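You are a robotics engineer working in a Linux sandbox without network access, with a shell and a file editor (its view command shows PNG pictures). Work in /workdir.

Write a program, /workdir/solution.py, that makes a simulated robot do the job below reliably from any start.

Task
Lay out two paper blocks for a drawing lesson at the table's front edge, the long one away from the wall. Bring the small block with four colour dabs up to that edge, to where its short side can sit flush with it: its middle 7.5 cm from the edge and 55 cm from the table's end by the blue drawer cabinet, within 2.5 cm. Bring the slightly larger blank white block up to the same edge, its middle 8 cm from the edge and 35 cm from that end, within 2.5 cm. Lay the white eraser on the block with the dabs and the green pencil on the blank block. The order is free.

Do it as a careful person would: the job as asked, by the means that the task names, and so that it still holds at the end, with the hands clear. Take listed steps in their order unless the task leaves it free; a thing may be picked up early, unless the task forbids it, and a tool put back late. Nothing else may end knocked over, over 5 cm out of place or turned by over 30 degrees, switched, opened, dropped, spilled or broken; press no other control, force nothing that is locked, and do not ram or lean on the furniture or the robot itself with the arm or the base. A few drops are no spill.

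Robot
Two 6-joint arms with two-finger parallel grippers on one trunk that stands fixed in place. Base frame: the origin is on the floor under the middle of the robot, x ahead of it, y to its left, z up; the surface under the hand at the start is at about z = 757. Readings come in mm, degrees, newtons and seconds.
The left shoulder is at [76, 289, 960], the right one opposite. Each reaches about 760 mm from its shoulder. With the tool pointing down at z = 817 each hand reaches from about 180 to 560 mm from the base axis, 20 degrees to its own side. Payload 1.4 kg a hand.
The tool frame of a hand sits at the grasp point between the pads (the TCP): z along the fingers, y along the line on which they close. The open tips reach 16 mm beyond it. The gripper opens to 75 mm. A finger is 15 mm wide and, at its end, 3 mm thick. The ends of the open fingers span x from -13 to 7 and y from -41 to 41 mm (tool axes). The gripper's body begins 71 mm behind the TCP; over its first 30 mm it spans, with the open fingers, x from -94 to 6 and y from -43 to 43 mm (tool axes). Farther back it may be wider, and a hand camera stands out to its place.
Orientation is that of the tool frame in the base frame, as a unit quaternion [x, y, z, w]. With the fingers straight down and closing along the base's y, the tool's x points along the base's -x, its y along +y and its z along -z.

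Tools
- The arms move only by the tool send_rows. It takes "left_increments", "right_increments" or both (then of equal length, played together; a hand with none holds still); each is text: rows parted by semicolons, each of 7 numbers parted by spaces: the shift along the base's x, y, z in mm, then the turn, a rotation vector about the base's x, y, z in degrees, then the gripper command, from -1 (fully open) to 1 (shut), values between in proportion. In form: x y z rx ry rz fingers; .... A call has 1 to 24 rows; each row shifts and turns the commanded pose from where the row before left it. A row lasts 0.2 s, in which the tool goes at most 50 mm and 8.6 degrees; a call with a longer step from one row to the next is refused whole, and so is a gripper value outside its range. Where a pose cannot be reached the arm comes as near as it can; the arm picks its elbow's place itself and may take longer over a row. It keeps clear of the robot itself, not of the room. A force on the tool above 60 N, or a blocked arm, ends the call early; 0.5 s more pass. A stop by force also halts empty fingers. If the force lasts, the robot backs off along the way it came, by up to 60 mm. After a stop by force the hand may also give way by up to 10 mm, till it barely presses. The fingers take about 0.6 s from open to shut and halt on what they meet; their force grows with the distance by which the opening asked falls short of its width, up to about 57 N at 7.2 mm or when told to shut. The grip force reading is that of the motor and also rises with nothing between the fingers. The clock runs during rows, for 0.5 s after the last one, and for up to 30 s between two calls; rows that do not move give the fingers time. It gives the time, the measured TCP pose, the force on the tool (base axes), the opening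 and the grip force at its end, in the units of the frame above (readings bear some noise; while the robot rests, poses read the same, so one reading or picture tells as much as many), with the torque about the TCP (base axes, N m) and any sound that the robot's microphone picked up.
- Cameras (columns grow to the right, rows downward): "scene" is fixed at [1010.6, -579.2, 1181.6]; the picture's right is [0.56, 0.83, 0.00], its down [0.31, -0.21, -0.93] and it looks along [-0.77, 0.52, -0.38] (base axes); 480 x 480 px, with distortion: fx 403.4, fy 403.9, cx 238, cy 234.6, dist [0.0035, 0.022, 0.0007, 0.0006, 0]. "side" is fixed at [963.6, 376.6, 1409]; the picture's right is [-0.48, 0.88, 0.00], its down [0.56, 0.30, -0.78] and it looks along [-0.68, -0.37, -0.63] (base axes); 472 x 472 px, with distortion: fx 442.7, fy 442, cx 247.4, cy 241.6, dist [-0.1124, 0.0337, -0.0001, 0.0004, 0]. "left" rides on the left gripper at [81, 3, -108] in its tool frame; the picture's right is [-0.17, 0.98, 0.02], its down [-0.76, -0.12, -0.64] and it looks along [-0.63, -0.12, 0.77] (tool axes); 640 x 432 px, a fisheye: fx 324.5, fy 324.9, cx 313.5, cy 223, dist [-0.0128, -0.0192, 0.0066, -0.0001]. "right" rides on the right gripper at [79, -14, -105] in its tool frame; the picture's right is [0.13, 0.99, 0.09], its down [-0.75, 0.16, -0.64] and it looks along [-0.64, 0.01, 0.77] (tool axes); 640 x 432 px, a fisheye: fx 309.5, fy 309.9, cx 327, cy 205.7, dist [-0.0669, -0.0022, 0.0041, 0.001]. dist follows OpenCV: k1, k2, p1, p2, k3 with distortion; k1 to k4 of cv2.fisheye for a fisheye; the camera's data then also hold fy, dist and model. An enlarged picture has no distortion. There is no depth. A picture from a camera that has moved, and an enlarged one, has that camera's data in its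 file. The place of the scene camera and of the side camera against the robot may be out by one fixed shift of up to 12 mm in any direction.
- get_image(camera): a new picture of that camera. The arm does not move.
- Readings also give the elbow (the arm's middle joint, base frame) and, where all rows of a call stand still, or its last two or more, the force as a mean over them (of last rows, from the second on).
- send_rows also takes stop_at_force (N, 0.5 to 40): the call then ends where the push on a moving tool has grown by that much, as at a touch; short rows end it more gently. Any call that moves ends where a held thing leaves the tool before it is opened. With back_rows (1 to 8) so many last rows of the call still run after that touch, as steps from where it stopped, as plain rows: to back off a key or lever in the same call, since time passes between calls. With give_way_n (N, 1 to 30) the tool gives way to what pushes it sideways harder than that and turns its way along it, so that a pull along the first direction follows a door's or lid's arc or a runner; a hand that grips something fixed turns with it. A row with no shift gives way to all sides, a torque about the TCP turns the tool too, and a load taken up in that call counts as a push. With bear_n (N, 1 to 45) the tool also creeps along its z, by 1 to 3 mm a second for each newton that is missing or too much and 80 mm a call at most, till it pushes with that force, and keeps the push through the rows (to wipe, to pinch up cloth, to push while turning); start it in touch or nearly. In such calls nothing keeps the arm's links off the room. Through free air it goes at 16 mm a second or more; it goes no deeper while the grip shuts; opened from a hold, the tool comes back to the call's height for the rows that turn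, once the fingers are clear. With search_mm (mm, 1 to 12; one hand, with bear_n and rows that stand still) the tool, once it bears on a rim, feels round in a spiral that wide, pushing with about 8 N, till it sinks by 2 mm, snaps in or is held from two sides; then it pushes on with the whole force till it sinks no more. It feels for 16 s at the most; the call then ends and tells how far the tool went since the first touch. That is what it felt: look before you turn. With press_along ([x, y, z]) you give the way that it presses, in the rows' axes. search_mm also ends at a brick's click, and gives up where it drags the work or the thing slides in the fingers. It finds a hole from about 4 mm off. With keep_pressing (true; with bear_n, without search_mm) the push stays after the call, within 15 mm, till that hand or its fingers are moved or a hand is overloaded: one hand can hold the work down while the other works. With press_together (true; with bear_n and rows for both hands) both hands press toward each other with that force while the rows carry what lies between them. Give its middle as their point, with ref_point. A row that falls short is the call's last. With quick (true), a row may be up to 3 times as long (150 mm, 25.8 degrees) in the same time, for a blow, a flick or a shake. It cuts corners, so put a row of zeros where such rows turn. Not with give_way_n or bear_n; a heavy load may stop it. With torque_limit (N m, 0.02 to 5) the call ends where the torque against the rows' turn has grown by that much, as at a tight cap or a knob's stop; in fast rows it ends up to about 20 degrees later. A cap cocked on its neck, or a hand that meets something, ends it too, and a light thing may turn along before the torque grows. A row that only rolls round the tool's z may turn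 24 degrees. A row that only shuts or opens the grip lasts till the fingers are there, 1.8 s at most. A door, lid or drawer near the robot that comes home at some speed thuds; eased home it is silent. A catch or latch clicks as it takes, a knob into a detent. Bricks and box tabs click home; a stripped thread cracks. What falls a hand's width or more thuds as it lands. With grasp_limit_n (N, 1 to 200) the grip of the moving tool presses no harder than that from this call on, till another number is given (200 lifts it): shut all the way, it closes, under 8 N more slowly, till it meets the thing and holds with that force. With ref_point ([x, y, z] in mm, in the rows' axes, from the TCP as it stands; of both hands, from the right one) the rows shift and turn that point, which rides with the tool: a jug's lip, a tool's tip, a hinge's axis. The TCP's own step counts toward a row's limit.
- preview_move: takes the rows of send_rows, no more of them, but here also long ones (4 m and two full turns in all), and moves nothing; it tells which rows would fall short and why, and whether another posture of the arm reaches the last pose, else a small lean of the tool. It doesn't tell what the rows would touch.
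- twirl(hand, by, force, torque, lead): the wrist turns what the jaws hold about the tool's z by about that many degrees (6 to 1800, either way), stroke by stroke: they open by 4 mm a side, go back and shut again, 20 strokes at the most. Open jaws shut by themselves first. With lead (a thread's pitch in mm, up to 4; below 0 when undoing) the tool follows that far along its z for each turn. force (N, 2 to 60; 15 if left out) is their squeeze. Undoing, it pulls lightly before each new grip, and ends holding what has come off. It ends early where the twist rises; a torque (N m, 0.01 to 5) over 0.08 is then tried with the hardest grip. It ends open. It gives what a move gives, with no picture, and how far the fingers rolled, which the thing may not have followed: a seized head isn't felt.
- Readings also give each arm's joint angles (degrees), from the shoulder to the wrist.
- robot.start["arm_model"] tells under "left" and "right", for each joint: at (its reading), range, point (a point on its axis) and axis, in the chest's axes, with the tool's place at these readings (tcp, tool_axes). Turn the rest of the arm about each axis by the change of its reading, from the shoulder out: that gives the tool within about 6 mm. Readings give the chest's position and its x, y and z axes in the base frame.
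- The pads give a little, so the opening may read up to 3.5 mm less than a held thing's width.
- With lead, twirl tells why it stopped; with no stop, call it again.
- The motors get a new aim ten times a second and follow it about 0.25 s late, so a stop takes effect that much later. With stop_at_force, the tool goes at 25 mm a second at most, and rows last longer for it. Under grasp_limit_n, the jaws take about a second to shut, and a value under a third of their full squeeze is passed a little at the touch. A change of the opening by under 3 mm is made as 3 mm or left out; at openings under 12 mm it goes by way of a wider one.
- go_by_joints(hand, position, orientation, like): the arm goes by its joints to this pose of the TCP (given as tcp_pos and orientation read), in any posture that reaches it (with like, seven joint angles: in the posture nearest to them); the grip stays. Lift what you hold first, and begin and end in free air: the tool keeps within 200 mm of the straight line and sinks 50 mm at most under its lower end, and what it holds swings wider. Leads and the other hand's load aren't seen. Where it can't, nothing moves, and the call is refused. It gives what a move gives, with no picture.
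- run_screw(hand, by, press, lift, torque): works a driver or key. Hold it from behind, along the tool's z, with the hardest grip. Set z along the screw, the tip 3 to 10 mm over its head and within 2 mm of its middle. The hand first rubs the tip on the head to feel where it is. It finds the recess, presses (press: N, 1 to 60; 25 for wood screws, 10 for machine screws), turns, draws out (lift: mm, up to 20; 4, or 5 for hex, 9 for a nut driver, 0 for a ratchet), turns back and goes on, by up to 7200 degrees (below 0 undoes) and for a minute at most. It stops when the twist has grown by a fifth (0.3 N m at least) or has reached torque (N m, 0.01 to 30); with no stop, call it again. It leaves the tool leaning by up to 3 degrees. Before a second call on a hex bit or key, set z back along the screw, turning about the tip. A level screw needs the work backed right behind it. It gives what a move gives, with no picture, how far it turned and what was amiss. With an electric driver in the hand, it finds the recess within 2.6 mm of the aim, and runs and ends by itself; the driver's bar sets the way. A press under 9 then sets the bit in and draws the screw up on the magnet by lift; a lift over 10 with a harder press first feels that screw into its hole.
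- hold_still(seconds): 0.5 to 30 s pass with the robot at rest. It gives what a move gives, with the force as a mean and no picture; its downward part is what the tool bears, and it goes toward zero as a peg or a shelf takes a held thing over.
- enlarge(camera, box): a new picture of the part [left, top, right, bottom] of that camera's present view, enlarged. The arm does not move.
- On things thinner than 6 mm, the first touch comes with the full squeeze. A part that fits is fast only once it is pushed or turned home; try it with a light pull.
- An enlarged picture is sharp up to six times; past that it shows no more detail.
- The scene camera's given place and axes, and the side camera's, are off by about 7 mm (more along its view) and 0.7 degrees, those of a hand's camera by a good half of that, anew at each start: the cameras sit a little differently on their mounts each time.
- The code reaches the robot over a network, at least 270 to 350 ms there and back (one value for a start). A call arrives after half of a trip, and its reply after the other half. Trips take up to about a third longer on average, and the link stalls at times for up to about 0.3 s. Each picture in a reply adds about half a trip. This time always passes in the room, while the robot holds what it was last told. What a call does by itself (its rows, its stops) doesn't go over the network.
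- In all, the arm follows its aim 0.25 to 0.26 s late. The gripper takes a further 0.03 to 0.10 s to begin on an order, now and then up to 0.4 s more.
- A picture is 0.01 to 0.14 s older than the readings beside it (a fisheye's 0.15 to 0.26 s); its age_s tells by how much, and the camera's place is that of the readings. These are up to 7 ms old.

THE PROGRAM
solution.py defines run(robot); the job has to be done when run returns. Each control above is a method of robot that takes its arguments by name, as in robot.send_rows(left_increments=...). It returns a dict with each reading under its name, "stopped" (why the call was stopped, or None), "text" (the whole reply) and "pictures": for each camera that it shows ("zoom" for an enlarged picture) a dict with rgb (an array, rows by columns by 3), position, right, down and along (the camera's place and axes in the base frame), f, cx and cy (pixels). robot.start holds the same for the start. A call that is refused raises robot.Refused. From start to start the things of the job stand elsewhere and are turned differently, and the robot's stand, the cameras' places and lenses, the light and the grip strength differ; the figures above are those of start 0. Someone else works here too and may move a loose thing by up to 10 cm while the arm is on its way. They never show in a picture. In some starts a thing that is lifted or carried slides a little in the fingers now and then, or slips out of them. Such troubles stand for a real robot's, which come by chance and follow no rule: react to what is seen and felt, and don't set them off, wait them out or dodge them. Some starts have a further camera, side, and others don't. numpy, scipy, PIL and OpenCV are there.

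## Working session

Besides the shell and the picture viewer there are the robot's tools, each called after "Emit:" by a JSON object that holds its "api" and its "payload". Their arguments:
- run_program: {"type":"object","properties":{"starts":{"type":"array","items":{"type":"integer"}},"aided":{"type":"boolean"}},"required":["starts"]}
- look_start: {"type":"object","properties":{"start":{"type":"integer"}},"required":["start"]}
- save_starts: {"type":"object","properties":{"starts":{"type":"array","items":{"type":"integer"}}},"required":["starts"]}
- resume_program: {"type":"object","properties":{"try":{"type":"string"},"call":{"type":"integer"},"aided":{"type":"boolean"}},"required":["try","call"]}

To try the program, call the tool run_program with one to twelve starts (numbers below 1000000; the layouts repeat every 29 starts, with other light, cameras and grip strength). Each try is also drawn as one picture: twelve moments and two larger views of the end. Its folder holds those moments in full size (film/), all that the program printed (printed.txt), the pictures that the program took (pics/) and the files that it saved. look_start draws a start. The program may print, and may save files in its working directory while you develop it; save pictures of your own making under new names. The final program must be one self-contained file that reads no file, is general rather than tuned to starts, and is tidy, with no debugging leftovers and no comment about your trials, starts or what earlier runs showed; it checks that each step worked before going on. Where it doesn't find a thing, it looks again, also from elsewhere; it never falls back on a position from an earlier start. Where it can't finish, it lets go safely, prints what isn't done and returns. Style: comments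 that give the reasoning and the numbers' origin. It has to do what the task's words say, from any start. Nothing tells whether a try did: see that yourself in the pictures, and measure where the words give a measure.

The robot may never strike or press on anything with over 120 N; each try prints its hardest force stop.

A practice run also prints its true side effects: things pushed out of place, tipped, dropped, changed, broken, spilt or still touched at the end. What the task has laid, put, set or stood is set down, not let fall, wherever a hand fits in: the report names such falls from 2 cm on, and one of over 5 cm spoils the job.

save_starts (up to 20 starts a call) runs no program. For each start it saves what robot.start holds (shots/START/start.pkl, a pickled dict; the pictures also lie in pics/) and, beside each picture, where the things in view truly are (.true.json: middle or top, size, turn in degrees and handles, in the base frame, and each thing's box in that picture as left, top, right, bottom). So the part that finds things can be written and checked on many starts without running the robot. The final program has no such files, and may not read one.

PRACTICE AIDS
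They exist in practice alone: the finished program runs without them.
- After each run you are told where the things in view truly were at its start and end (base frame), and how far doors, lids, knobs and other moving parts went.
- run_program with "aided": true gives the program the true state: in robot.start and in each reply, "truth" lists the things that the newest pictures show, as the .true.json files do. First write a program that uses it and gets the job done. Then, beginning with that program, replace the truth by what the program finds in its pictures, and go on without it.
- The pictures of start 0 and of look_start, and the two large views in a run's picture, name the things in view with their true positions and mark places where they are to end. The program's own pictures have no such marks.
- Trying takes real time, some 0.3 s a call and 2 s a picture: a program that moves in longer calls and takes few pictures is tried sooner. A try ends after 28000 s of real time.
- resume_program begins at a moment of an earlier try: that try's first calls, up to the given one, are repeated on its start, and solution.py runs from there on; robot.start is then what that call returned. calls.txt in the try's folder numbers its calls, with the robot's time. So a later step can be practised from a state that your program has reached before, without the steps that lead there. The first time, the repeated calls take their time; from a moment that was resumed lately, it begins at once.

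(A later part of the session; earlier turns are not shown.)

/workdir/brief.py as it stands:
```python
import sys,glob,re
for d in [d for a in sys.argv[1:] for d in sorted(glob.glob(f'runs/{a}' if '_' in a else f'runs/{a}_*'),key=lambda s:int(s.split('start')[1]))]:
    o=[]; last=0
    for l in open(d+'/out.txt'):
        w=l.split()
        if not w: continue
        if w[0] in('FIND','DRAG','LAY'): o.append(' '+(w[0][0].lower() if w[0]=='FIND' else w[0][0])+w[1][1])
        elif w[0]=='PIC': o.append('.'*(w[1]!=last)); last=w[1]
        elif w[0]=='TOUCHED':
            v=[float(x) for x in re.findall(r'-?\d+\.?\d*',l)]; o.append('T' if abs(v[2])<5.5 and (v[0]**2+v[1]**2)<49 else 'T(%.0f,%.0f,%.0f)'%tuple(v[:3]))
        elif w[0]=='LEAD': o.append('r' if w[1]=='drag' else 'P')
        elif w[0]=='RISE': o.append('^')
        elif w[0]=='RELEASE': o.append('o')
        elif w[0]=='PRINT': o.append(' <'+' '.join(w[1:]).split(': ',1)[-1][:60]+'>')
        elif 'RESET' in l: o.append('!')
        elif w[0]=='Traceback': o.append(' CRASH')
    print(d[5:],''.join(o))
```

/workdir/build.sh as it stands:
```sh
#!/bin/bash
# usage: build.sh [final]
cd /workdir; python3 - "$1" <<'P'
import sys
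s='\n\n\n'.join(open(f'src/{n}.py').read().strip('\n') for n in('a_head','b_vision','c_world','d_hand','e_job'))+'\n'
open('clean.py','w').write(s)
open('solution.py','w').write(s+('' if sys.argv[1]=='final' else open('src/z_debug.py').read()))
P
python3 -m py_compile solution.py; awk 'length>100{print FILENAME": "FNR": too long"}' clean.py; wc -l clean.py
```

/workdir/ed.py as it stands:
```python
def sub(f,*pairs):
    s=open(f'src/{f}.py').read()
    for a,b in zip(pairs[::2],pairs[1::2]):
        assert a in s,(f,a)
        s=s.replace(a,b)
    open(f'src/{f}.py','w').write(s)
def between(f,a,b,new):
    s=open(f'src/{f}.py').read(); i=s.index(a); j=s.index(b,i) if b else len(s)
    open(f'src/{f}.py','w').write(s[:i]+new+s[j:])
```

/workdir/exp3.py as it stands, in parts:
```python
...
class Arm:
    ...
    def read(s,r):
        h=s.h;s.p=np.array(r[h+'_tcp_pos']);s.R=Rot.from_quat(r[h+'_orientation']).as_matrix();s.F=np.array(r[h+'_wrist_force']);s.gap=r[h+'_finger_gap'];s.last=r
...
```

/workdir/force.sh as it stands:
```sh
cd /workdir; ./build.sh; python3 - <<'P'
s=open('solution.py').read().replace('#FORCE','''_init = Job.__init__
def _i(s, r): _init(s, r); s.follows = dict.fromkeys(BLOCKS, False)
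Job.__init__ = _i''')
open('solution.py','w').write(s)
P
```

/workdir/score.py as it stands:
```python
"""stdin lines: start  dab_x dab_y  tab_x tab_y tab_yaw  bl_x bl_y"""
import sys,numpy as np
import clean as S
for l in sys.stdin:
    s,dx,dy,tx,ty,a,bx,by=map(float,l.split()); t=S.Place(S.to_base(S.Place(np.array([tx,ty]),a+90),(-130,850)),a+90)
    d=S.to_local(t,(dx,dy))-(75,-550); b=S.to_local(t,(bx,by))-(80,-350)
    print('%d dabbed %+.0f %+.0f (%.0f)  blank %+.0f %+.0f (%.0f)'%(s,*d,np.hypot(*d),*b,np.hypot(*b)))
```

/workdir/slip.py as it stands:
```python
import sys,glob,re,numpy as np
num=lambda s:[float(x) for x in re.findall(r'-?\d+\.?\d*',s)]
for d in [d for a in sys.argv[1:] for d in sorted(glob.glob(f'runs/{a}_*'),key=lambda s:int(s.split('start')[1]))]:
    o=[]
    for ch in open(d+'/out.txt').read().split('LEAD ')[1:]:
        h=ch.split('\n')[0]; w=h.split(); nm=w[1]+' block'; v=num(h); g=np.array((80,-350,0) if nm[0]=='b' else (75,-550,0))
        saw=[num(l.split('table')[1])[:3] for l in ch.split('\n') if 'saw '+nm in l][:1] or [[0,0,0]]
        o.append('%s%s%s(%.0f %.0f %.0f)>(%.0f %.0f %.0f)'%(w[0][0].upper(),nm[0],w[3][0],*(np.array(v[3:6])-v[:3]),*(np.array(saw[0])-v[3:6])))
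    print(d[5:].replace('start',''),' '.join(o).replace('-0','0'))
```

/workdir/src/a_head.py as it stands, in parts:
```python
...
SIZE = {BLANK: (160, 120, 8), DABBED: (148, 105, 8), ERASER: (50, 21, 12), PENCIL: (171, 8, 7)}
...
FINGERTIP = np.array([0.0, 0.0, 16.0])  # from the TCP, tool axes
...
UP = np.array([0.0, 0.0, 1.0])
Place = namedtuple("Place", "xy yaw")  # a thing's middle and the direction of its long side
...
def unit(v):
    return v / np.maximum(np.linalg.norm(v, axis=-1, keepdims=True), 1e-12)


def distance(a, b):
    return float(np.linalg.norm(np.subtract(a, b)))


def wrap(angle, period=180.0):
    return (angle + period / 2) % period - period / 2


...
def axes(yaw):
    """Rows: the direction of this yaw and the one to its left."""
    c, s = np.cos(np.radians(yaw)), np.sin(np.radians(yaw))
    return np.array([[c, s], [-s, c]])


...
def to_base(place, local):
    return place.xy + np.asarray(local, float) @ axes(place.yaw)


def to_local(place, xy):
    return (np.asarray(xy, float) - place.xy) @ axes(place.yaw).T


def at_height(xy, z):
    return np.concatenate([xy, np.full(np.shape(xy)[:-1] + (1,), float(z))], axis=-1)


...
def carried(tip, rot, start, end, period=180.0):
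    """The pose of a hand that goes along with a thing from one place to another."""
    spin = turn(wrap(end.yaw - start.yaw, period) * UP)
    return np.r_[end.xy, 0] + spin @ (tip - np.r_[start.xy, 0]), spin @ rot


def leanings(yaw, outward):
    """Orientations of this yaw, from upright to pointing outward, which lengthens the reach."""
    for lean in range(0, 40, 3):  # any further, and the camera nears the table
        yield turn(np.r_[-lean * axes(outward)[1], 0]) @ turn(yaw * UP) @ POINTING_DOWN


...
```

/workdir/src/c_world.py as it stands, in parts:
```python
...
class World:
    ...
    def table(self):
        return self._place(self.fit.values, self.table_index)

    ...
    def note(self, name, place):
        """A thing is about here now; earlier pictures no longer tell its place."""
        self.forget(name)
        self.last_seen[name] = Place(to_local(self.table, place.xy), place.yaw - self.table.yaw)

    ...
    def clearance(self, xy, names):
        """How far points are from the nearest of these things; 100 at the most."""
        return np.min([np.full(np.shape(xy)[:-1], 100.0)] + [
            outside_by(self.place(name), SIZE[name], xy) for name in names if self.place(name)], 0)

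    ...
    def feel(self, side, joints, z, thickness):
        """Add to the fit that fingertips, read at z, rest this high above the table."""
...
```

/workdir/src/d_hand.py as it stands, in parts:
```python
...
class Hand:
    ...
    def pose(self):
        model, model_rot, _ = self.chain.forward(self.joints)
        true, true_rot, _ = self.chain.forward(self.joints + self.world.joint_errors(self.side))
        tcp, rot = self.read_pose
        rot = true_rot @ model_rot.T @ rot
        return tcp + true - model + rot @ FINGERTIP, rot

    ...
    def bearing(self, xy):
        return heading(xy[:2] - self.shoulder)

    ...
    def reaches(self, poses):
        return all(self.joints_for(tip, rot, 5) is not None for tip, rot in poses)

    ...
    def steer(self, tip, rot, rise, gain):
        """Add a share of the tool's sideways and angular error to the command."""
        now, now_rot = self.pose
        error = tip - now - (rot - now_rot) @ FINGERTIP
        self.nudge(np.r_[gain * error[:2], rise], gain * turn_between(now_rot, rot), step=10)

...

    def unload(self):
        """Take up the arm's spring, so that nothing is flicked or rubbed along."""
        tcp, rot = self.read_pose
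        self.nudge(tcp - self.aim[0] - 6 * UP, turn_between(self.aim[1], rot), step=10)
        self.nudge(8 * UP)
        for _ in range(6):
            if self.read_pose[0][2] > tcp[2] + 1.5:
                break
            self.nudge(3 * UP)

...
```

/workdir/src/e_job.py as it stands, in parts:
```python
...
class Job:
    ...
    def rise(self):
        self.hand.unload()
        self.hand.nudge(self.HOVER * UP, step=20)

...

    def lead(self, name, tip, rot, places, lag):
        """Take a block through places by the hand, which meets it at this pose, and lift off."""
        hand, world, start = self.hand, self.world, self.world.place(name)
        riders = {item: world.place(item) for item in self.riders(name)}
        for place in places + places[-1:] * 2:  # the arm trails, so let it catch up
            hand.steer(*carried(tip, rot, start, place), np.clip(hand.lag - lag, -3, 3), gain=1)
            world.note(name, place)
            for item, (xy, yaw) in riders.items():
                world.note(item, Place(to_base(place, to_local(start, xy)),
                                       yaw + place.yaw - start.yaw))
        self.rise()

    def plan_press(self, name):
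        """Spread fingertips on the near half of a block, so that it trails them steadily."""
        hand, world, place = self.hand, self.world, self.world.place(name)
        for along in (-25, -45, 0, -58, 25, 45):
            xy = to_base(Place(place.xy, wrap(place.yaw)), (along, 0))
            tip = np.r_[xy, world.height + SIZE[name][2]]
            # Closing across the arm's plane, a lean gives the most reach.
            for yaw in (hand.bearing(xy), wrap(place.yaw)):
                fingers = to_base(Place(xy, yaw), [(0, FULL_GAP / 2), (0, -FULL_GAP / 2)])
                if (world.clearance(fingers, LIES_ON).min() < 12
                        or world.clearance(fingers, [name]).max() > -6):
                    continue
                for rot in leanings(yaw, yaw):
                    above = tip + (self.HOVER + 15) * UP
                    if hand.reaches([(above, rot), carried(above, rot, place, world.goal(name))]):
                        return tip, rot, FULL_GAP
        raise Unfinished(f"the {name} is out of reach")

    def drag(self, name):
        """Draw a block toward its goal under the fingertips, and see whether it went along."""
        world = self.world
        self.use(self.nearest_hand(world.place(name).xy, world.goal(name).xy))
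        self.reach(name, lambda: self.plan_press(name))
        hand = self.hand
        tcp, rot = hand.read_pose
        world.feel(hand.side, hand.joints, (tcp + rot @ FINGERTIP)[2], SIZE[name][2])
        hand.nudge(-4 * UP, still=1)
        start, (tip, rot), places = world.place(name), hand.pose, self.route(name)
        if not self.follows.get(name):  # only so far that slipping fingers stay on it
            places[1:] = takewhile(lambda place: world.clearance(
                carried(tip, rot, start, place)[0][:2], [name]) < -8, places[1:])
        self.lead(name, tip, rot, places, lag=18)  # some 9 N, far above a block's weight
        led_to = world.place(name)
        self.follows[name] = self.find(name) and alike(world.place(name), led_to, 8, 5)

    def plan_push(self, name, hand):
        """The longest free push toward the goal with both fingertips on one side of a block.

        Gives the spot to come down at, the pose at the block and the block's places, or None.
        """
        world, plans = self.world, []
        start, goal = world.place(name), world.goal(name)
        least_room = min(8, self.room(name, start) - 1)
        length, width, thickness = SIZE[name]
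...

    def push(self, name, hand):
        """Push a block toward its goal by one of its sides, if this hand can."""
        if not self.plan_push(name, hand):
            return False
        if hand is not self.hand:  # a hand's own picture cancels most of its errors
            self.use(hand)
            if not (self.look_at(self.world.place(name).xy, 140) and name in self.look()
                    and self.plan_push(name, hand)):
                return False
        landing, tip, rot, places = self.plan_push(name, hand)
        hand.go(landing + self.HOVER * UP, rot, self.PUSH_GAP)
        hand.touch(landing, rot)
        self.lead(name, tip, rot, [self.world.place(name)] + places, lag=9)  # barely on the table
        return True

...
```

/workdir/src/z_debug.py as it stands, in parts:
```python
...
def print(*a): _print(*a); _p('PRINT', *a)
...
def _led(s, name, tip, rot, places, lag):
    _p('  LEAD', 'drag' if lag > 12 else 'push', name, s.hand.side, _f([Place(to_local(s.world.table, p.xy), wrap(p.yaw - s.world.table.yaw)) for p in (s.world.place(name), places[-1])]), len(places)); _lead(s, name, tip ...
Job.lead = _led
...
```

Emit:
{"api": "run_program", "payload": {"starts": [13,8,9,14,27]}}

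```text
start 13: the program ran to its end; ended at 453 s after 306 calls; force stops 0; side effects: none; picture: runs/010_start13/film.png
truly, at the start (base frame, mm): postcard block middle [388.0, -191.0, 764.0], turned -96.0 degrees; painting table front top [379.0, -419.0, 760.0], turned -96.0 degrees; sketch block middle [481.0, 22.0, 764.0], turned -96.0 degrees; eraser middle [479.0, -390.0, 766.0], turned -94.0 degrees; sketching pencil middle [398.0, 272.0, 764.0], turned -5.0 degrees; round brush middle [585.0, -415.0, 775.0], turned 84.0 degrees
truly, at the end (base frame, mm): postcard block middle [349.0, -116.0, 764.0], turned -96.0 degrees; painting table front top [379.0, -419.0, 760.0], turned -96.0 degrees; sketch block middle [380.0, 81.0, 764.0], turned -96.0 degrees; eraser middle [350.0, -115.0, 774.0], turned -6.0 degrees; sketching pencil middle [385.0, 76.0, 772.0], turned -40.0 degrees; round brush middle [585.0, -415.0, 775.0], turned 84.0 degrees
truly, parts that move: sketchbook cover turns from 0 (shut) to 180 (open) degrees: 180 at the start, 180 to 180 on the way, 180 at the end; painted page turns from 0 (shut) to 180 (open) degrees: -0 at the start, -0 to -0 on the way, -0 at the end

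start 8: the program ran to its end; ended at 453 s after 315 calls; force stops 0; side effects: none; picture: runs/010_start8/film.png
truly, at the start (base frame, mm): postcard block middle [453.0, -6.0, 761.0], turned -86.0 degrees; painting table front top [444.0, -324.0, 757.0], turned -86.0 degrees; sketch block middle [472.0, 129.0, 761.0], turned -86.0 degrees; eraser middle [391.0, -190.0, 763.0], turned -66.0 degrees; sketching pencil middle [396.0, 417.0, 760.0], turned 126.0 degrees; crimson paint pan middle [647.0, -507.0, 766.0], turned -72.0 degrees; round brush middle [627.0, -250.0, 772.0], turned 87.0 degrees; rose madder paint pan middle [672.0, -498.0, 766.0], turned -72.0 degrees; ochre yellow paint pan middle [661.0, -550.0, 766.0], turned -72.0 degrees
truly, at the end (base frame, mm): postcard block middle [366.0, -32.0, 761.0], turned -87.0 degrees; painting table front top [444.0, -324.0, 757.0], turned -86.0 degrees; sketch block middle [359.0, 175.0, 761.0], turned -86.0 degrees; eraser middle [368.0, -36.0, 771.0], turned 3.0 degrees; sketching pencil middle [350.0, 182.0, 768.0], turned 152.0 degrees; round brush middle [627.0, -250.0, 772.0], turned 87.0 degrees
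truly, parts that move: sketchbook cover turns from 0 (shut) to 180 (open) degrees: 180 at the start, 180 to 180 on the way, 180 at the end; painted page turns from 0 (shut) to 180 (open) degrees: -0 at the start, -0 to -0 on the way, -0 at the end

start 9: the program ran to its end; ended at 412 s after 287 calls; force stops 0; side effects: none; picture: runs/010_start9/film.png
truly, at the start (base frame, mm): postcard block middle [558.0, -110.0, 761.0], turned -99.0 degrees; painting table front top [438.0, -312.0, 757.0], turned -91.0 degrees; sketch block middle [512.0, 164.0, 761.0], turned -91.0 degrees; eraser middle [385.0, -187.0, 763.0], turned -136.0 degrees; sketching pencil middle [542.0, 337.0, 760.0], turned -74.0 degrees; crimson paint pan middle [655.0, -466.0, 765.0], turned -99.0 degrees; ochre yellow paint pan middle [647.0, -510.0, 765.0], turned -99.0 degrees; forest green paint pan middle [640.0, -555.0, 765.0], turned -99.0 degrees; white paint pan middle [633.0, -598.0, 765.0], turned -99.0 degrees; round brush middle [662.0, -290.0, 771.0], turned 90.0 degrees; rose madder paint pan middle [682.0, -470.0, 765.0], turned -99.0 degrees; lemon yellow paint pan middle [675.0, -514.0, 765.0], turned -99.0 degrees
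truly, at the end (base frame, mm): postcard block middle [390.0, -2.0, 761.0], turned -90.0 degrees; painting table front top [438.0, -312.0, 757.0], turned -91.0 degrees; sketch block middle [391.0, 178.0, 761.0], turned -92.0 degrees; eraser middle [389.0, -3.0, 771.0], turned -180.0 degrees; sketching pencil middle [388.0, 174.0, 768.0], turned -36.0 degrees
truly, parts that move: sketchbook cover turns from 0 (shut) to 180 (open) degrees: 180 at the start, 180 to 180 on the way, 180 at the end; painted page turns from 0 (shut) to 180 (open) degrees: -0 at the start, -0 to -0 on the way, -0 at the end

start 14: the program ran to its end; ended at 410 s after 275 calls; force stops 0; side effects: none; picture: runs/010_start14/film.png
truly, at the start (base frame, mm): postcard block middle [499.0, -108.0, 769.0], turned -88.0 degrees; painting table front top [436.0, -314.0, 765.0], turned -89.0 degrees; sketch block middle [545.0, 46.0, 769.0], turned -88.0 degrees; eraser middle [483.0, -299.0, 771.0], turned 149.0 degrees; sketching pencil middle [528.0, 309.0, 768.0], turned 95.0 degrees; ochre yellow paint pan middle [663.0, -504.0, 773.0], turned -96.0 degrees; crimson paint pan middle [667.0, -459.0, 773.0], turned -96.0 degrees; round brush middle [640.0, -287.0, 780.0], turned 91.0 degrees; forest green paint pan middle [658.0, -548.0, 773.0], turned -96.0 degrees
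truly, at the end (base frame, mm): postcard block middle [379.0, -17.0, 769.0], turned -90.0 degrees; painting table front top [436.0, -314.0, 765.0], turned -89.0 degrees; sketch block middle [376.0, 180.0, 769.0], turned -90.0 degrees; eraser middle [382.0, -19.0, 779.0], turned 179.0 degrees; sketching pencil middle [366.0, 188.0, 776.0], turned 147.0 degrees; round brush middle [640.0, -287.0, 780.0], turned 91.0 degrees
truly, parts that move: sketchbook cover turns from 0 (shut) to 180 (open) degrees: 180 at the start, 180 to 180 on the way, 180 at the end; painted page turns from 0 (shut) to 180 (open) degrees: -0 at the start, -0 to -0 on the way, -0 at the end

start 27: the program ran to its end; ended at 270 s after 190 calls; force stops 0; side effects: none; picture: runs/010_start27/film.png
truly, at the start (base frame, mm): postcard block middle [439.0, -122.0, 762.0], turned -84.0 degrees; painting table front top [412.0, -341.0, 758.0], turned -84.0 degrees; sketch block middle [391.0, 195.0, 762.0], turned -84.0 degrees; eraser middle [330.0, -206.0, 764.0], turned 18.0 degrees; sketching pencil middle [436.0, 357.0, 762.0], turned -121.0 degrees; round brush middle [612.0, -293.0, 773.0], turned 97.0 degrees; crimson paint pan middle [668.0, -467.0, 767.0], turned -93.0 degrees; ochre yellow paint pan middle [666.0, -512.0, 767.0], turned -93.0 degrees; forest green paint pan middle [664.0, -557.0, 767.0], turned -93.0 degrees; white paint pan middle [662.0, -601.0, 767.0], turned -93.0 degrees; rose madder paint pan middle [696.0, -468.0, 767.0], turned -93.0 degrees; lemon yellow paint pan middle [693.0, -513.0, 767.0], turned -93.0 degrees; pine green paint pan middle [691.0, -559.0, 767.0], turned -93.0 degrees; blue grey paint pan middle [689.0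, -605.0, 767.0], turned -93.0 degrees; carmine paint pan middle [723.0, -471.0, 767.0], turned -93.0 degrees; olive green paint pan middle [721.0, -516.0, 767.0], turned -93.0 degrees
truly, at the end (base frame, mm): postcard block middle [326.0, -47.0, 762.0], turned -83.0 degrees; painting table front top [412.0, -341.0, 758.0], turned -84.0 degrees; sketch block middle [305.0, 156.0, 762.0], turned -82.0 degrees; eraser middle [331.0, -55.0, 772.0], turned 7.0 degrees; sketching pencil middle [295.0, 163.0, 770.0], turned 154.0 degrees; round brush middle [612.0, -293.0, 773.0], turned 97.0 degrees
truly, parts that move: sketchbook cover turns from 0 (shut) to 180 (open) degrees: 180 at the start, 180 to 180 on the way, 180 at the end; painted page turns from 0 (shut) to 180 (open) degrees: -0 at the start, -0 to -0 on the way, -0 at the end
```

```bash
cd /workdir && export OMP_NUM_THREADS=1 OPENBLAS_NUM_THREADS=1 && python3 score.py <<'E'
13 349 -116 379 -419 -96 380 81
8 366 -32 444 -324 -86 359 175
9 390 -2 438 -312 -91 391 178
14 379 -17 436 -314 -89 376 180
27 326 -47 412 -341 -84 305 156
E
python3 brief.py 010 | cut -c1-320; python3 slip.py 010 | cut -c1-520; for s in 13 9; do sed -n '/LEAD/,/RISE/p' runs/010_start$s/out.txt | head -14 | cut -c6-100; done
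```

```text
13 dabbed -7 -2 (7)  blank -1 -3 (3)
8 dabbed -2 -3 (4)  blank +0 +4 (4)
9 dabbed +2 +9 (9)  blank -6 -11 (12)
14 dabbed +3 -2 (4)  blank -1 -5 (5)
27 dabbed +0 +1 (1)  blank -4 +5 (7)
010_start8 ..... fb.TP^ fb.TP^ fb.TP^ fb. fd.TP^ fd.TP^ fd.TP^ fd.TP^ fd.TP^ fd. fe. Le.TTo fe. fp. Lp.T.To fp. fb. fd. fe. fp.
010_start9 ..... fb.T(-2,2,8)P^ fb.TP^ fb.TP^ fb.TP^ fb.TP^ fb. fd.TP^ fd.TP^ fd. fe. Le.TTo fe. fp. Lp.T.To fp. fb. fd. fe. fp.
010_start13 ..... fb.T(1,0,6)P^ fb.TP^ fb.TP^ fb. fd.TP^ fd.TP^ fd.TP^ fd.TP^ fd.TP^ fd. fe. Le.TTo fe. fp. Lp.T.To fp. fb. fd. fe. fp.
010_start14 ..... fb.T(0,0,14)P^! fb.T(-1,0,10)P^ fb.T(1,-1,6)P^ fb.TP^ fb. fd.T(-2,2,11)P^ fd.T(1,1,7)P^ fd.T(2,3,7)P^ fd. fe. Le.T(-1,1,7)T(1,1,7)o fe. fp. Lp.T(4,-1,6).T(1,-0,6)o fp. fb. fd. fe. fp.
010_start27 ..... fb.TP^ fb. fd.T(5,0,12)P^ fd.TP^ fd. fe. Le.TTo fe. fp. Lp.T.To fp. fb. fd. fe. fp.
010_8 Pbl(-106 29 0)>(-5 -19 0) Pbl(5 41 0)>(-4 9 0) Pbl(2 -9 0)>(-2 3 1) Pdl(-84 -18 0)>(-5 11 0) Pdr(4 -12 0)>(-3 -19 0) Pdr(4 18 0)>(-3 11 2) Pdr(3 -11 -2)>(-5 -10 0) Pdr(2 10 -1)>(-3 -3 0)
010_9 Pbl(-113 21 0)>(-13 -11 -1) Pbl(3 11 1)>(0 11 -2) Pbl(3 -11 2)>(-2 -10 -1) Pbl(2 10 1)>(-1 10 0) Pbl(3 -10 0)>(-3 -9 -1) Pdr(-172 47 8)>(0 -23 -1) Pdr(0 71 1)>(0 8 1)
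010_13 Pbr(-105 29 0)>(0 -4 0) Pbl(0 26 0)>(-1 16 0) Pbl(1 -16 0)>(-2 -3 0) Pdr(-20 72 0)>(10 12 -6) Pdr(-30 -8 6)>(-8 3 -1) Pdr(2 -7 1)>(-2 -3 0) Pdr(1 2 0)>(0 3 -1) Pdr(0 -3 1)>(0 -2 0)
010_14 Pbr(-25 92 -1)>(-4 -7 0) Pbl(-135 37 0)>(-8 -17 0) Pbl(8 39 0)>(-5 12 0) Pbl(3 -12 0)>(-4 -6 -1) Pdr(-121 32 -1)>(-3 -22 -1) Pdr(3 85 1)>(1 12 0) Pdr(-1 -11 0)>(0 -5 -1)
010_27 Pbl(-89 -24 0)>(-1 -5 1) Pdr(-106 29 0)>(12 -4 6) Pdr(-12 62 -6)>(0 0 1)
D push blank block right [(185 -401 -0.0) (80 -372 0.0)] 10
r t 41.5 tip [588.9   9.4 766.6] lag [12.7  6.1 12.1] [ 1.1 -2.8  0.3] F [7.5 4.8 0.2] gap 65.6
r t 42.9 tip [569.6   7.2 765.8] lag [16.7  1.4  8.6] [ 1.1 -3.5 -0.7] F [8.2 3.5 0.4] gap 65.6
r t 44.2 tip [556.3  12.3 766.1] lag [18.9 -2.4  9.4] [ 0.8 -3.7 -1.7] F [-0.7 -3.1  0.3] gap 6
r t 45.5 tip [544.4  19.7 766.6] lag [20.5 -3.4  9.5] [ 0.3 -3.6 -1.8] F [7.2 3.2 2.5] gap 65.6
r t 46.8 tip [530.7  25.6 767.2] lag [19.6 -3.   9.6] [ 0.2 -3.8 -1.1] F [10.   5.8  0. ] gap 6
r t 48.1 tip [521.2  29.6 767.1] lag [20.6 -2.9  8.9] [-0.2 -3.7 -1.2] F [7.3 3.5 0.3] gap 65.6
r t 49.5 tip [508.6  34.4 767.7] lag [20.2 -2.6  9.6] [-0.2 -3.6 -0.9] F [10.5  6.5  0. ] gap 6
r t 50.7 tip [496.1  38.7 767.8] lag [18.5 -2.5  9.1] [ 0.1 -3.4 -0.9] F [6.3 4.9 2.3] gap 65.6
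r t 52.0 tip [488.7  42.3 768.2] lag [20.7 -2.8  9.3] [ 0.1 -3.7 -1.3] F [5.7 2.  1.6] gap 65.6
r t 53.3 tip [473.3  48.5 768.7] lag [18.7 -1.6  9.5] [ 0.2 -3.5 -1.3] F [6.7 3.5 2.1] gap 65.6
r t 54.5 tip [473.3  48.4 768.6] lag [16.9 -0.3  8.9] [ 0.3 -3.4 -1.2] F [4.5 3.2 1.4] gap 65.6
r t 55.7 tip [473.5  48.3 768.6] lag [15.2  0.8  9. ] [ 0.4 -3.3 -1. ] F [5.2 3.8 0.3] gap 65.6
[] call 36
D push blank block left [(193 -371 -0.0) (80 -350 0.0)] 10
l t 38.8 tip [611.  141.7 764.5] lag [8.9 6.3 1.2] [ 0.5 -1.6  0.7] F [13.1 -2.2 -0.5] gap 66.0
l t 40.2 tip [591.8 136.4 762.4] lag [13.5  1.8  2.4] [-0.1 -2.8  0.8] F [10.5 -2.5  0.8] gap 6
l t 41.4 tip [577.9 139.3 762.5] lag [16.3 -3.   5.6] [-0.7 -3.6  0.2] F [ 7.9 -1.9  0.2] gap 6
l t 42.6 tip [566.7 143.9 762. ] lag [20.2 -6.1  8.1] [-1.1 -4.8 -0.2] F [ 8.  -3.   0.6] gap 6
l t 43.8 tip [554.7 149.2 761.8] lag [24.5 -7.3  9.1] [-1.4 -5.5 -0.2] F [ 6.4 -1.9  1.1] gap 6
l t 45.0 tip [538.1 154.3 761.2] lag [24.8 -6.5  8.7] [-1.6 -5.3  0.1] F [ 7.  -2.   0.1] gap 6
l t 46.2 tip [527.4 156.7 760.9] lag [26.6 -6.3  8.7] [-1.8 -5.7  0.5] F [ 5.8 -1.9  1.1] gap 6
l t 47.6 tip [513.8 160.4 761. ] lag [27.2 -5.7  9.2] [-1.9 -5.7  1.1] F [ 6.1 -0.6  0.9] gap 6
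l t 48.8 tip [500.4 162.8 760.8] lag [26.8 -5.7  9. ] [-1.8 -5.6  1.4] F [ 6.6 -1.1  0.2] gap 6
l t 50.0 tip [488.6 166.5 760.6] lag [26.9 -5.1  8.9] [-1.8 -5.5  1.5] F [ 6.5 -1.2  0.3] gap 6
l t 51.1 tip [488.6 166.5 760.5] lag [27.1 -4.3  8.9] [-1.7 -5.5  1.3] F [6.3 0.4 0.8] gap 66.2
l t 52.1 tip [488.3 166.4 760.4] lag [27.  -3.6  8.9] [-1.4 -5.5  1.2] F [4.7 0.7 1.4] gap 66.0
[] call 33
```

```bash
cd /workdir && python3 - <<'E'
import re
for s,ks in ((9,(2,3)),(8,(5,6)),(13,(2,))):
    t=open(f'runs/010_start{s}/out.txt').read(); ch=t.split('LEAD ')
    for k in ks:
        pre=[l for l in ch[k-1].split('\n') if l.startswith('TOUCH ') or 'TOUCHED' in l][-2:]
        print(s,*pre); L=ch[k].split('FIND')[0].split('\n'); print(L[0])
        print(' | '.join(re.sub(r'\s+',' ',l.split('tip')[1].split('lag')[0]) if 'tip' in l else l[:4] for l in L[1:]))
E
grep -B2 -A1 RESET runs/010_start14/out.txt | cut -c1-330; python3 - <<'E'
from PIL import Image
import glob
print(sorted(glob.glob('runs/010_start8/film/*')))
E
```

```text
9 TOUCH [[382.4  84.7 758. ] ] call 41   TOUCHED [ 0.9 -0.5 -0.6] lean 3
push blank block left [(67 -361 -0.6) (70 -350 0.0)] 3
 [384.5 86. 757.8]  |  [384.7 87.1 758. ]  |  [389.3 97. 758.5]  |  [394.2 111.4 758.5]  |  [393.7 112.5 758.5]  | RISE |  [394.5 111. 758.1]  |  [394.2 111.3 758.4]  |  [392.4 112.6 758.8]  |  [390.5 113.8 760.7]  |  [390.5 114.8 811.4]  | 
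9 TOUCH [[400.7 258.1 757.9] ] call 63   TOUCHED [ 0.7  0.3 -1.5] lean 3
push blank block left [(70 -339 -1.9) (73 -350 0.0)] 3
 [400.5 253.4 756.7]  |  [399.2 244.6 756.6]  |  [398.4 239.7 756.4]  |  [397.8 235.4 756.4]  |  [398.1 231. 756.5]  | RISE |  [398.8 232.7 756.8]  |  [398.4 232.6 756.9]  |  [396.4 232.8 757.4]  |  [394.4 233.8 759.3]  |  [395.3 230.3 809.1]  | 
8 TOUCH [[358.6  46.4 759.6] ] call 126   TOUCHED [-1.1  0.2 -2.5] lean 3
push dabbed block right [(70 -538 0.3) (74 -550 0.0)] 3
 [359.3 45. 757.6]  |  [358.7 42.5 757.4]  |  [363.2 30.5 757.3]  |  [364.7 22.9 757.5]  |  [364.4 11.6 757.7]  | RISE |  [364.9 14. 757.4]  |  [364. 13.5 758.2]  |  [363.2 11.8 758.8]  |  [362.5 11.2 759.3]  |  [362.3 10.2 807.2]  | 
8 TOUCH [[ 365.8 -120.4  759.9] ] call 149   TOUCHED [ 0.7  0.5 -4.3] lean 3
push dabbed block right [(71 -568 0.0) (75 -550 0.0)] 4
 [ 365.2 -117.7 756.1]  |  [ 365.4 -111.9 756. ]  |  [ 365.5 -106.1 756.4]  |  [365.4 -99.8 756.4]  |  [368.1 -81.5 756.6]  |  [368.2 -81.3 756.4]  | RISE |  [368.5 -83.5 756.9]  |  [368.1 -83.1 757.2]  |  [367.5 -83.4 757.4]  |  [366. -85.2 758.1]  |  [365.7 -84.9 759.7]  |  [366.6 -85. 810. ]  | 
13 TOUCH [[377.3 -23.5 759.2] ] call 46   TOUCHED [ 1.7 -1.4  2.9] lean 3
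push blank block left [(80 -376 0.0) (80 -350 0.0)] 4
 [380.1 -23.1 762.7]  |  [380.5 -11.8 762.7]  |  [382.1 -1.8 762.6]  |  [384.2 14.1 762.1]  |  [383.5 16. 762.3]  |  [380.4 22.3 762.5]  | RISE |  [380.2 23.6 762.7]  |  [379.8 24.5 762.7]  |  [378.7 24.7 763.3]  |  [377.5 25.6 763.7]  |  [377.8 25.9 766.9]  |  [377.9 26.2 817.1]  | 
     r t 53.0 tip [519.5  66.4 778. ] lag [0.5 0.9 6. ] [ 0.1 -0.1  0.1] F [-1.7 -1.8  0.5] gap 66.3 0.1  
     r t 54.2 tip [519.1  66.7 781.6] lag [0.1 1.2 1.6] [-0.  -0.1  0.2] F [ 7.9  4.6 -0.7] gap 66.3 0.0  
     r t 55.8 tip [518.7  65.3 827.9] lag [0. 0. 0.] [0. 0. 0.] F [-2.2 -1.7  1.8] gap 66.3 0.1  RESET right hand out of reach, approached as far as the arm can: row 3 (row 3: the arm can't take that pose from this posture; short by 7.0 mm and 0.0 degrees)
FIND [blank block] call 36
['runs/010_start8/film/00_0s.png', 'runs/010_start8/film/01_29s.png', 'runs/010_start8/film/02_50s.png', 'runs/010_start8/film/03_74s.png', 'runs/010_start8/film/04_96s.png', 'runs/010_start8/film/05_124s.png', 'runs/010_start8/film/06_156s.png', 'runs/010_start8/film/07_199s.png', 'runs/010_start8/film/08_249s.png', 'runs/010_start8/film/09_310s.png', 'runs/010_start8/film/10_384s.png', 'runs/010_start8/film/11_453s.png']
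```

```bash
cd /workdir && export OMP_NUM_THREADS=1 OPENBLAS_NUM_THREADS=1 && python3 - <<'E'
from ed import *
between('e_job','    def lead(self','    def plan_press','''    def lead(self, name, tip, rot, places, pushing):
        """Take a block through places by the hand, which meets it at this pose, and lift off."""
        hand, world, start = self.hand, self.world, self.world.place(name)
        riders = {item: world.place(item) for item in self.riders(name)}
        # A drag presses with some 9 N, far above a block's weight. A push only keeps touch with
        # the table, and eases up to its end, as it cannot take back an overshoot.
        lag, gain, catch_up = (9, 0.6, 8) if pushing else (18, 1.0, 2)
        end = carried(tip, rot, start, places[-1])[0]
        for place in places + places[-1:] * catch_up:
            hand.steer(*carried(tip, rot, start, place), np.clip(hand.lag - lag, -3, 3), gain)
            world.note(name, place)
            for item, (xy, yaw) in riders.items():
                world.note(item, Place(to_base(place, to_local(start, xy)),
                                       yaw + place.yaw - start.yaw))
            if pushing and (end - hand.pose[0]) @ unit(end - tip) < 4:
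                break
        self.rise()

''')
between('e_job','    def plan_push(self','    def push(self','''    def push_route(self, name, angle):
        """A block's places as it is pushed level with its goal, or as far as the way is free.

        It goes square to the fingertips, at this angle to its length, and turns by 1 degree in
        3 mm at the most, or it would slip along them.
        """
        world = self.world
        start, goal = world.place(name), world.goal(name)
        ahead = to_local(Place(start.xy, goal.yaw + angle), goal.xy)[0]
        count, least_room = int(ahead / 12) + 1, min(8, self.room(name, start) - 1)
        places, xy, twist = [], start.xy, wrap(goal.yaw - start.yaw)
        for step in range(1, count + 1):
            turned = np.clip(twist, -4 * step, 4 * step) if step < count else twist
            xy = xy + ahead / count * axes(goal.yaw - twist + turned + angle)[0]
            if ahead < 2 or self.room(name, Place(xy, start.yaw + turned)) < least_room:
                break
            places.append(Place(xy, start.yaw + turned))
        return places

    def plan_push(self, name, hand):
        """The push on the far side or on a long side that takes a block nearest to its goal.

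        Gives the spot to come down at, the pose at the block and the block's places, or None.
        """
        world, plans = self.world, []
        start, goal = world.place(name), world.goal(name)
        length, width, thickness = SIZE[name]
        for angle, depth in ((180, length / 2), (90, width / 2), (-90, width / 2)):
            course = goal.yaw + wrap(start.yaw - goal.yaw) + angle
            side = Place(start.xy - depth * axes(course)[0], course)
            # The fingers, 8 mm wide at their ends, come down clear of this block and the rest.
            room, back = max((min(back, world.clearance(to_base(side, [
                (-back, self.PUSH_GAP / 2), (-back, -self.PUSH_GAP / 2)]), SIZE).min()), back)
                for back in (16, 13, 10))
            places = self.push_route(name, angle)
            if room < 8 or not places:
                continue
            yaw = hand.bearing(side.xy) + wrap(course - hand.bearing(side.xy))
            for rot in leanings(yaw, yaw):
                # Leaning over the block, they meet its top edge first.
                overhang = thickness * max(0, -axes(course)[0] @ rot[:2, 2] / -rot[2, 2])
                landing, tip = at_height(to_base(side, [(-overhang - back, 0), (-overhang - 5, 0)]),
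                                         world.height)
                above = (self.HOVER + 15) * UP
                if hand.reaches([(landing + above, rot),
                                 carried(tip + above, rot, start, places[-1])]):
                    plans.append((landing, tip, rot, places))
                    break
        return min(plans, key=lambda plan: distance(plan[3][-1].xy, goal.xy), default=None)

''')
sub('e_job','''        tcp, rot = hand.read_pose
        world.feel(hand.side, hand.joints, (tcp + rot @ FINGERTIP)[2], SIZE[name][2])
''','''        hand.feel(SIZE[name][2])
''','''places, lag=18)  # some 9 N, far above a block's weight''','places, pushing=False)',
'''        self.lead(name, tip, rot, [self.world.place(name)] + places, lag=9)  # barely on the table
''','''        hand.feel(0)
        self.lead(name, tip, rot, [self.world.place(name)] + places, pushing=True)
''')
sub('d_hand','''    def unload(self):''','''    def feel(self, thickness):
        """Tell the fit that the fingertips rest this high above the table."""
        tcp, rot = self.read_pose
        self.world.feel(self.side, self.joints, (tcp + rot @ FINGERTIP)[2], thickness)

    def unload(self):''')
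sub('z_debug',"'drag' if lag > 12 else 'push'","'push' if pushing else 'drag'",'places, lag','places, pushing')
E
bash force.sh
```

```text
1249 clean.py
```

Emit:
{"api": "run_program", "payload": {"starts": [0,34,25,24,57,16,35]}}

```text
start 0: the program ran to its end; ended at 394 s after 283 calls; force stops 0; side effects: none; picture: runs/011_start0/film.png
truly, at the start (base frame, mm): postcard block middle [423.0, -257.0, 761.0], turned -109.0 degrees; painting table front top [387.0, -388.0, 757.0], turned -91.0 degrees; sketch block middle [491.0, 55.0, 761.0], turned -86.0 degrees; eraser middle [323.0, -367.0, 763.0], turned -141.0 degrees; sketching pencil middle [472.0, 307.0, 760.0], turned -88.0 degrees; forest green paint pan middle [592.0, -576.0, 765.0], turned -109.0 degrees; white paint pan middle [578.0, -618.0, 765.0], turned -109.0 degrees; ochre yellow paint pan middle [606.0, -534.0, 765.0], turned -109.0 degrees; crimson paint pan middle [621.0, -491.0, 765.0], turned -109.0 degrees; round brush middle [599.0, -312.0, 771.0], turned 83.0 degrees; pine green paint pan middle [618.0, -586.0, 765.0], turned -109.0 degrees; blue grey paint pan middle [603.0, -629.0, 765.0], turned -109.0 degrees; lemon yellow paint pan middle [632.0, -542.0, 765.0], turned -109.0 degrees
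truly, at the end (base frame, mm): postcard block middle [329.0, -89.0, 761.0], turned -90.0 degrees; painting table front top [387.0, -388.0, 757.0], turned -91.0 degrees; sketch block middle [340.0, 111.0, 761.0], turned -90.0 degrees; eraser middle [330.0, -99.0, 771.0], turned 180.0 degrees; sketching pencil middle [349.0, 103.0, 768.0], turned -33.0 degrees; round brush middle [599.0, -312.0, 771.0], turned 83.0 degrees
truly, parts that move: sketchbook cover turns from 0 (shut) to 180 (open) degrees: 180 at the start, 180 to 180 on the way, 180 at the end; painted page turns from 0 (shut) to 180 (open) degrees: -0 at the start, -0 to -0 on the way, -0 at the end

start 34: the program ran to its end; ended at 448 s after 323 calls; force stops 0; side effects: none; picture: runs/011_start34/film.png
truly, at the start (base frame, mm): postcard block middle [483.0, -69.0, 769.0], turned -95.0 degrees; painting table front top [407.0, -342.0, 765.0], turned -95.0 degrees; sketch block middle [584.0, 194.0, 769.0], turned -109.0 degrees; eraser middle [404.0, -337.0, 771.0], turned -157.0 degrees; sketching pencil middle [588.0, 366.0, 768.0], turned -95.0 degrees; crimson paint pan middle [623.0, -552.0, 773.0], turned -91.0 degrees; ochre yellow paint pan middle [622.0, -597.0, 773.0], turned -91.0 degrees; round brush middle [598.0, -323.0, 780.0], turned 87.0 degrees; rose madder paint pan middle [650.0, -552.0, 773.0], turned -91.0 degrees; forest green paint pan middle [621.0, -642.0, 773.0], turned -91.0 degrees; lemon yellow paint pan middle [649.0, -597.0, 773.0], turned -91.0 degrees; white paint pan middle [621.0, -686.0, 773.0], turned -91.0 degrees; pine green paint pan middle [649.0, -644.0, 773.0], turned -91.0 degrees; carmine paint pan middle [678.0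, -554.0, 773.0], turned -91.0 degrees; olive green paint pan middle [677.0, -599.0, 773.0], turned -91.0 degrees; blue grey paint pan middle [648.0, -689.0, 773.0], turned -91.0 degrees
truly, at the end (base frame, mm): postcard block middle [378.0, -42.0, 769.0], turned -95.0 degrees; painting table front top [407.0, -342.0, 765.0], turned -95.0 degrees; sketch block middle [399.0, 157.0, 769.0], turned -94.0 degrees; eraser middle [380.0, -50.0, 779.0], turned 175.0 degrees; sketching pencil middle [389.0, 162.0, 776.0], turned 143.0 degrees; round brush middle [598.0, -323.0, 780.0], turned 87.0 degrees
truly, parts that move: sketchbook cover turns from 0 (shut) to 180 (open) degrees: 180 at the start, 180 to 180 on the way, 180 at the end; painted page turns from 0 (shut) to 180 (open) degrees: -0 at the start, -0 to -0 on the way, -0 at the end

start 25: the program ran to its end; ended at 362 s after 249 calls; force stops 0; side effects: none; picture: runs/011_start25/film.png
truly, at the start (base frame, mm): postcard block middle [512.0, -161.0, 767.0], turned -86.0 degrees; painting table front top [405.0, -369.0, 764.0], turned -93.0 degrees; sketch block middle [536.0, -10.0, 767.0], turned -103.0 degrees; eraser middle [486.0, -276.0, 769.0], turned 162.0 degrees; sketching pencil middle [491.0, 412.0, 767.0], turned -17.0 degrees; round brush middle [634.0, -324.0, 778.0], turned 84.0 degrees
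truly, at the end (base frame, mm): postcard block middle [362.0, -70.0, 767.0], turned -93.0 degrees; painting table front top [405.0, -369.0, 764.0], turned -93.0 degrees; sketch block middle [376.0, 134.0, 767.0], turned -92.0 degrees; eraser middle [365.0, -71.0, 777.0], turned 177.0 degrees; sketching pencil middle [384.0, 129.0, 775.0], turned -35.0 degrees; round brush middle [634.0, -324.0, 778.0], turned 84.0 degrees
truly, parts that move: sketchbook cover turns from 0 (shut) to 180 (open) degrees: 180 at the start, 180 to 180 on the way, 180 at the end; painted page turns from 0 (shut) to 180 (open) degrees: -0 at the start, -0 to -0 on the way, -0 at the end

start 24: the program ran to its end; ended at 334 s after 233 calls; force stops 0; side effects: none; picture: runs/011_start24/film.png
truly, at the start (base frame, mm): postcard block middle [519.0, -62.0, 758.0], turned -85.0 degrees; painting table front top [431.0, -337.0, 754.0], turned -92.0 degrees; sketch block middle [569.0, 83.0, 758.0], turned -87.0 degrees; eraser middle [527.0, -211.0, 760.0], turned 72.0 degrees; sketching pencil middle [567.0, 396.0, 757.0], turned -82.0 degrees; round brush middle [636.0, -320.0, 769.0], turned 88.0 degrees
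truly, at the end (base frame, mm): postcard block middle [390.0, -36.0, 758.0], turned -92.0 degrees; painting table front top [431.0, -337.0, 754.0], turned -92.0 degrees; sketch block middle [397.0, 163.0, 758.0], turned -92.0 degrees; eraser middle [393.0, -36.0, 768.0], turned -1.0 degrees; sketching pencil middle [388.0, 170.0, 765.0], turned 144.0 degrees; round brush middle [636.0, -320.0, 769.0], turned 88.0 degrees
truly, parts that move: sketchbook cover turns from 0 (shut) to 180 (open) degrees: 180 at the start, 180 to 180 on the way, 180 at the end; painted page turns from 0 (shut) to 180 (open) degrees: -0 at the start, -0 to -0 on the way, -0 at the end

start 57: the program ran to its end; ended at 415 s after 278 calls; force stops 0; side effects: none; picture: runs/011_start57/film.png
truly, at the start (base frame, mm): postcard block middle [533.0, -91.0, 762.0], turned -101.0 degrees; painting table front top [416.0, -419.0, 758.0], turned -94.0 degrees; sketch block middle [515.0, 53.0, 762.0], turned -94.0 degrees; eraser middle [436.0, -417.0, 764.0], turned 125.0 degrees; sketching pencil middle [453.0, 275.0, 762.0], turned 21.0 degrees; round brush middle [615.0, -368.0, 773.0], turned 86.0 degrees; sketchbook cover middle [768.0, -145.0, 760.0], turned to 180.0 degrees (shut 0.0, open 180.0); sketchbook middle [753.0, -370.0, 768.0], turned -94.0 degrees; painted page middle [753.0, -374.0, 767.0], turned to -0.0 degrees (shut 0.0, open 180.0)
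truly, at the end (base frame, mm): postcard block middle [379.0, -119.0, 762.0], turned -94.0 degrees; painting table front top [416.0, -419.0, 758.0], turned -94.0 degrees; sketch block middle [394.0, 78.0, 762.0], turned -94.0 degrees; eraser middle [379.0, -122.0, 772.0], turned 176.0 degrees; sketching pencil middle [400.0, 73.0, 770.0], turned -37.0 degrees; round brush middle [616.0, -367.0, 773.0], turned 85.0 degrees
truly, parts that move: sketchbook cover turns from 0 (shut) to 180 (open) degrees: 180 at the start, 180 to 180 on the way, 180 at the end; painted page turns from 0 (shut) to 180 (open) degrees: -0 at the start, -0 to -0 on the way, -0 at the end

start 16: the program ran to its end; ended at 368 s after 246 calls; force stops 0; side effects: none; picture: runs/011_start16/film.png
truly, at the start (base frame, mm): postcard block middle [482.0, 14.0, 768.0], turned -93.0 degrees; painting table front top [408.0, -340.0, 764.0], turned -93.0 degrees; sketch block middle [549.0, 208.0, 768.0], turned -112.0 degrees; eraser middle [413.0, -331.0, 770.0], turned -120.0 degrees; sketching pencil middle [470.0, 411.0, 767.0], turned -161.0 degrees; round brush middle [598.0, -262.0, 778.0], turned 80.0 degrees
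truly, at the end (base frame, mm): postcard block middle [374.0, -43.0, 768.0], turned -94.0 degrees; painting table front top [408.0, -340.0, 764.0], turned -93.0 degrees; sketch block middle [389.0, 158.0, 768.0], turned -92.0 degrees; eraser middle [375.0, -46.0, 778.0], turned 176.0 degrees; sketching pencil middle [382.0, 167.0, 775.0], turned 145.0 degrees; round brush middle [598.0, -262.0, 778.0], turned 80.0 degrees
truly, parts that move: sketchbook cover turns from 0 (shut) to 180 (open) degrees: 180 at the start, 180 to 180 on the way, 180 at the end; painted page turns from 0 (shut) to 180 (open) degrees: -0 at the start, -0 to -0 on the way, -0 at the end

start 35: the program ran to its end; ended at 332 s after 230 calls; force stops 0; side effects: none; picture: runs/011_start35/film.png
truly, at the start (base frame, mm): postcard block middle [495.0, -191.0, 759.0], turned -76.0 degrees; painting table front top [400.0, -393.0, 755.0], turned -91.0 degrees; sketch block middle [511.0, 92.0, 759.0], turned -104.0 degrees; eraser middle [423.0, -336.0, 761.0], turned 64.0 degrees; sketching pencil middle [433.0, 254.0, 758.0], turned -135.0 degrees; ochre yellow paint pan middle [585.0, -594.0, 764.0], turned -102.0 degrees; forest green paint pan middle [576.0, -638.0, 764.0], turned -102.0 degrees; crimson paint pan middle [595.0, -550.0, 764.0], turned -102.0 degrees; white paint pan middle [566.0, -681.0, 764.0], turned -102.0 degrees; lemon yellow paint pan middle [612.0, -599.0, 764.0], turned -102.0 degrees; pine green paint pan middle [602.0, -645.0, 764.0], turned -102.0 degrees; rose madder paint pan middle [622.0, -555.0, 764.0], turned -102.0 degrees; blue grey paint pan middle [593.0, -689.0, 764.0], turned -102.0 degrees; round brush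 middle [605.0, -371.0, 770.0], turned 89.0 degrees; olive green paint pan middle [638.0, -607.0, 764.0], turned -102.0 degrees; black paint pan middle [629.0, -651.0, 764.0], turned -102.0 degrees
truly, at the end (base frame, mm): postcard block middle [348.0, -92.0, 759.0], turned -89.0 degrees; painting table front top [400.0, -393.0, 755.0], turned -91.0 degrees; sketch block middle [359.0, 114.0, 759.0], turned -91.0 degrees; eraser middle [350.0, -97.0, 769.0], turned 0.0 degrees; sketching pencil middle [352.0, 120.0, 766.0], turned 146.0 degrees; round brush middle [605.0, -371.0, 770.0], turned 89.0 degrees
truly, parts that move: sketchbook cover turns from 0 (shut) to 180 (open) degrees: 180 at the start, 180 to 180 on the way, 180 at the end; painted page turns from 0 (shut) to 180 (open) degrees: -0 at the start, -0 to -0 on the way, -0 at the end
```

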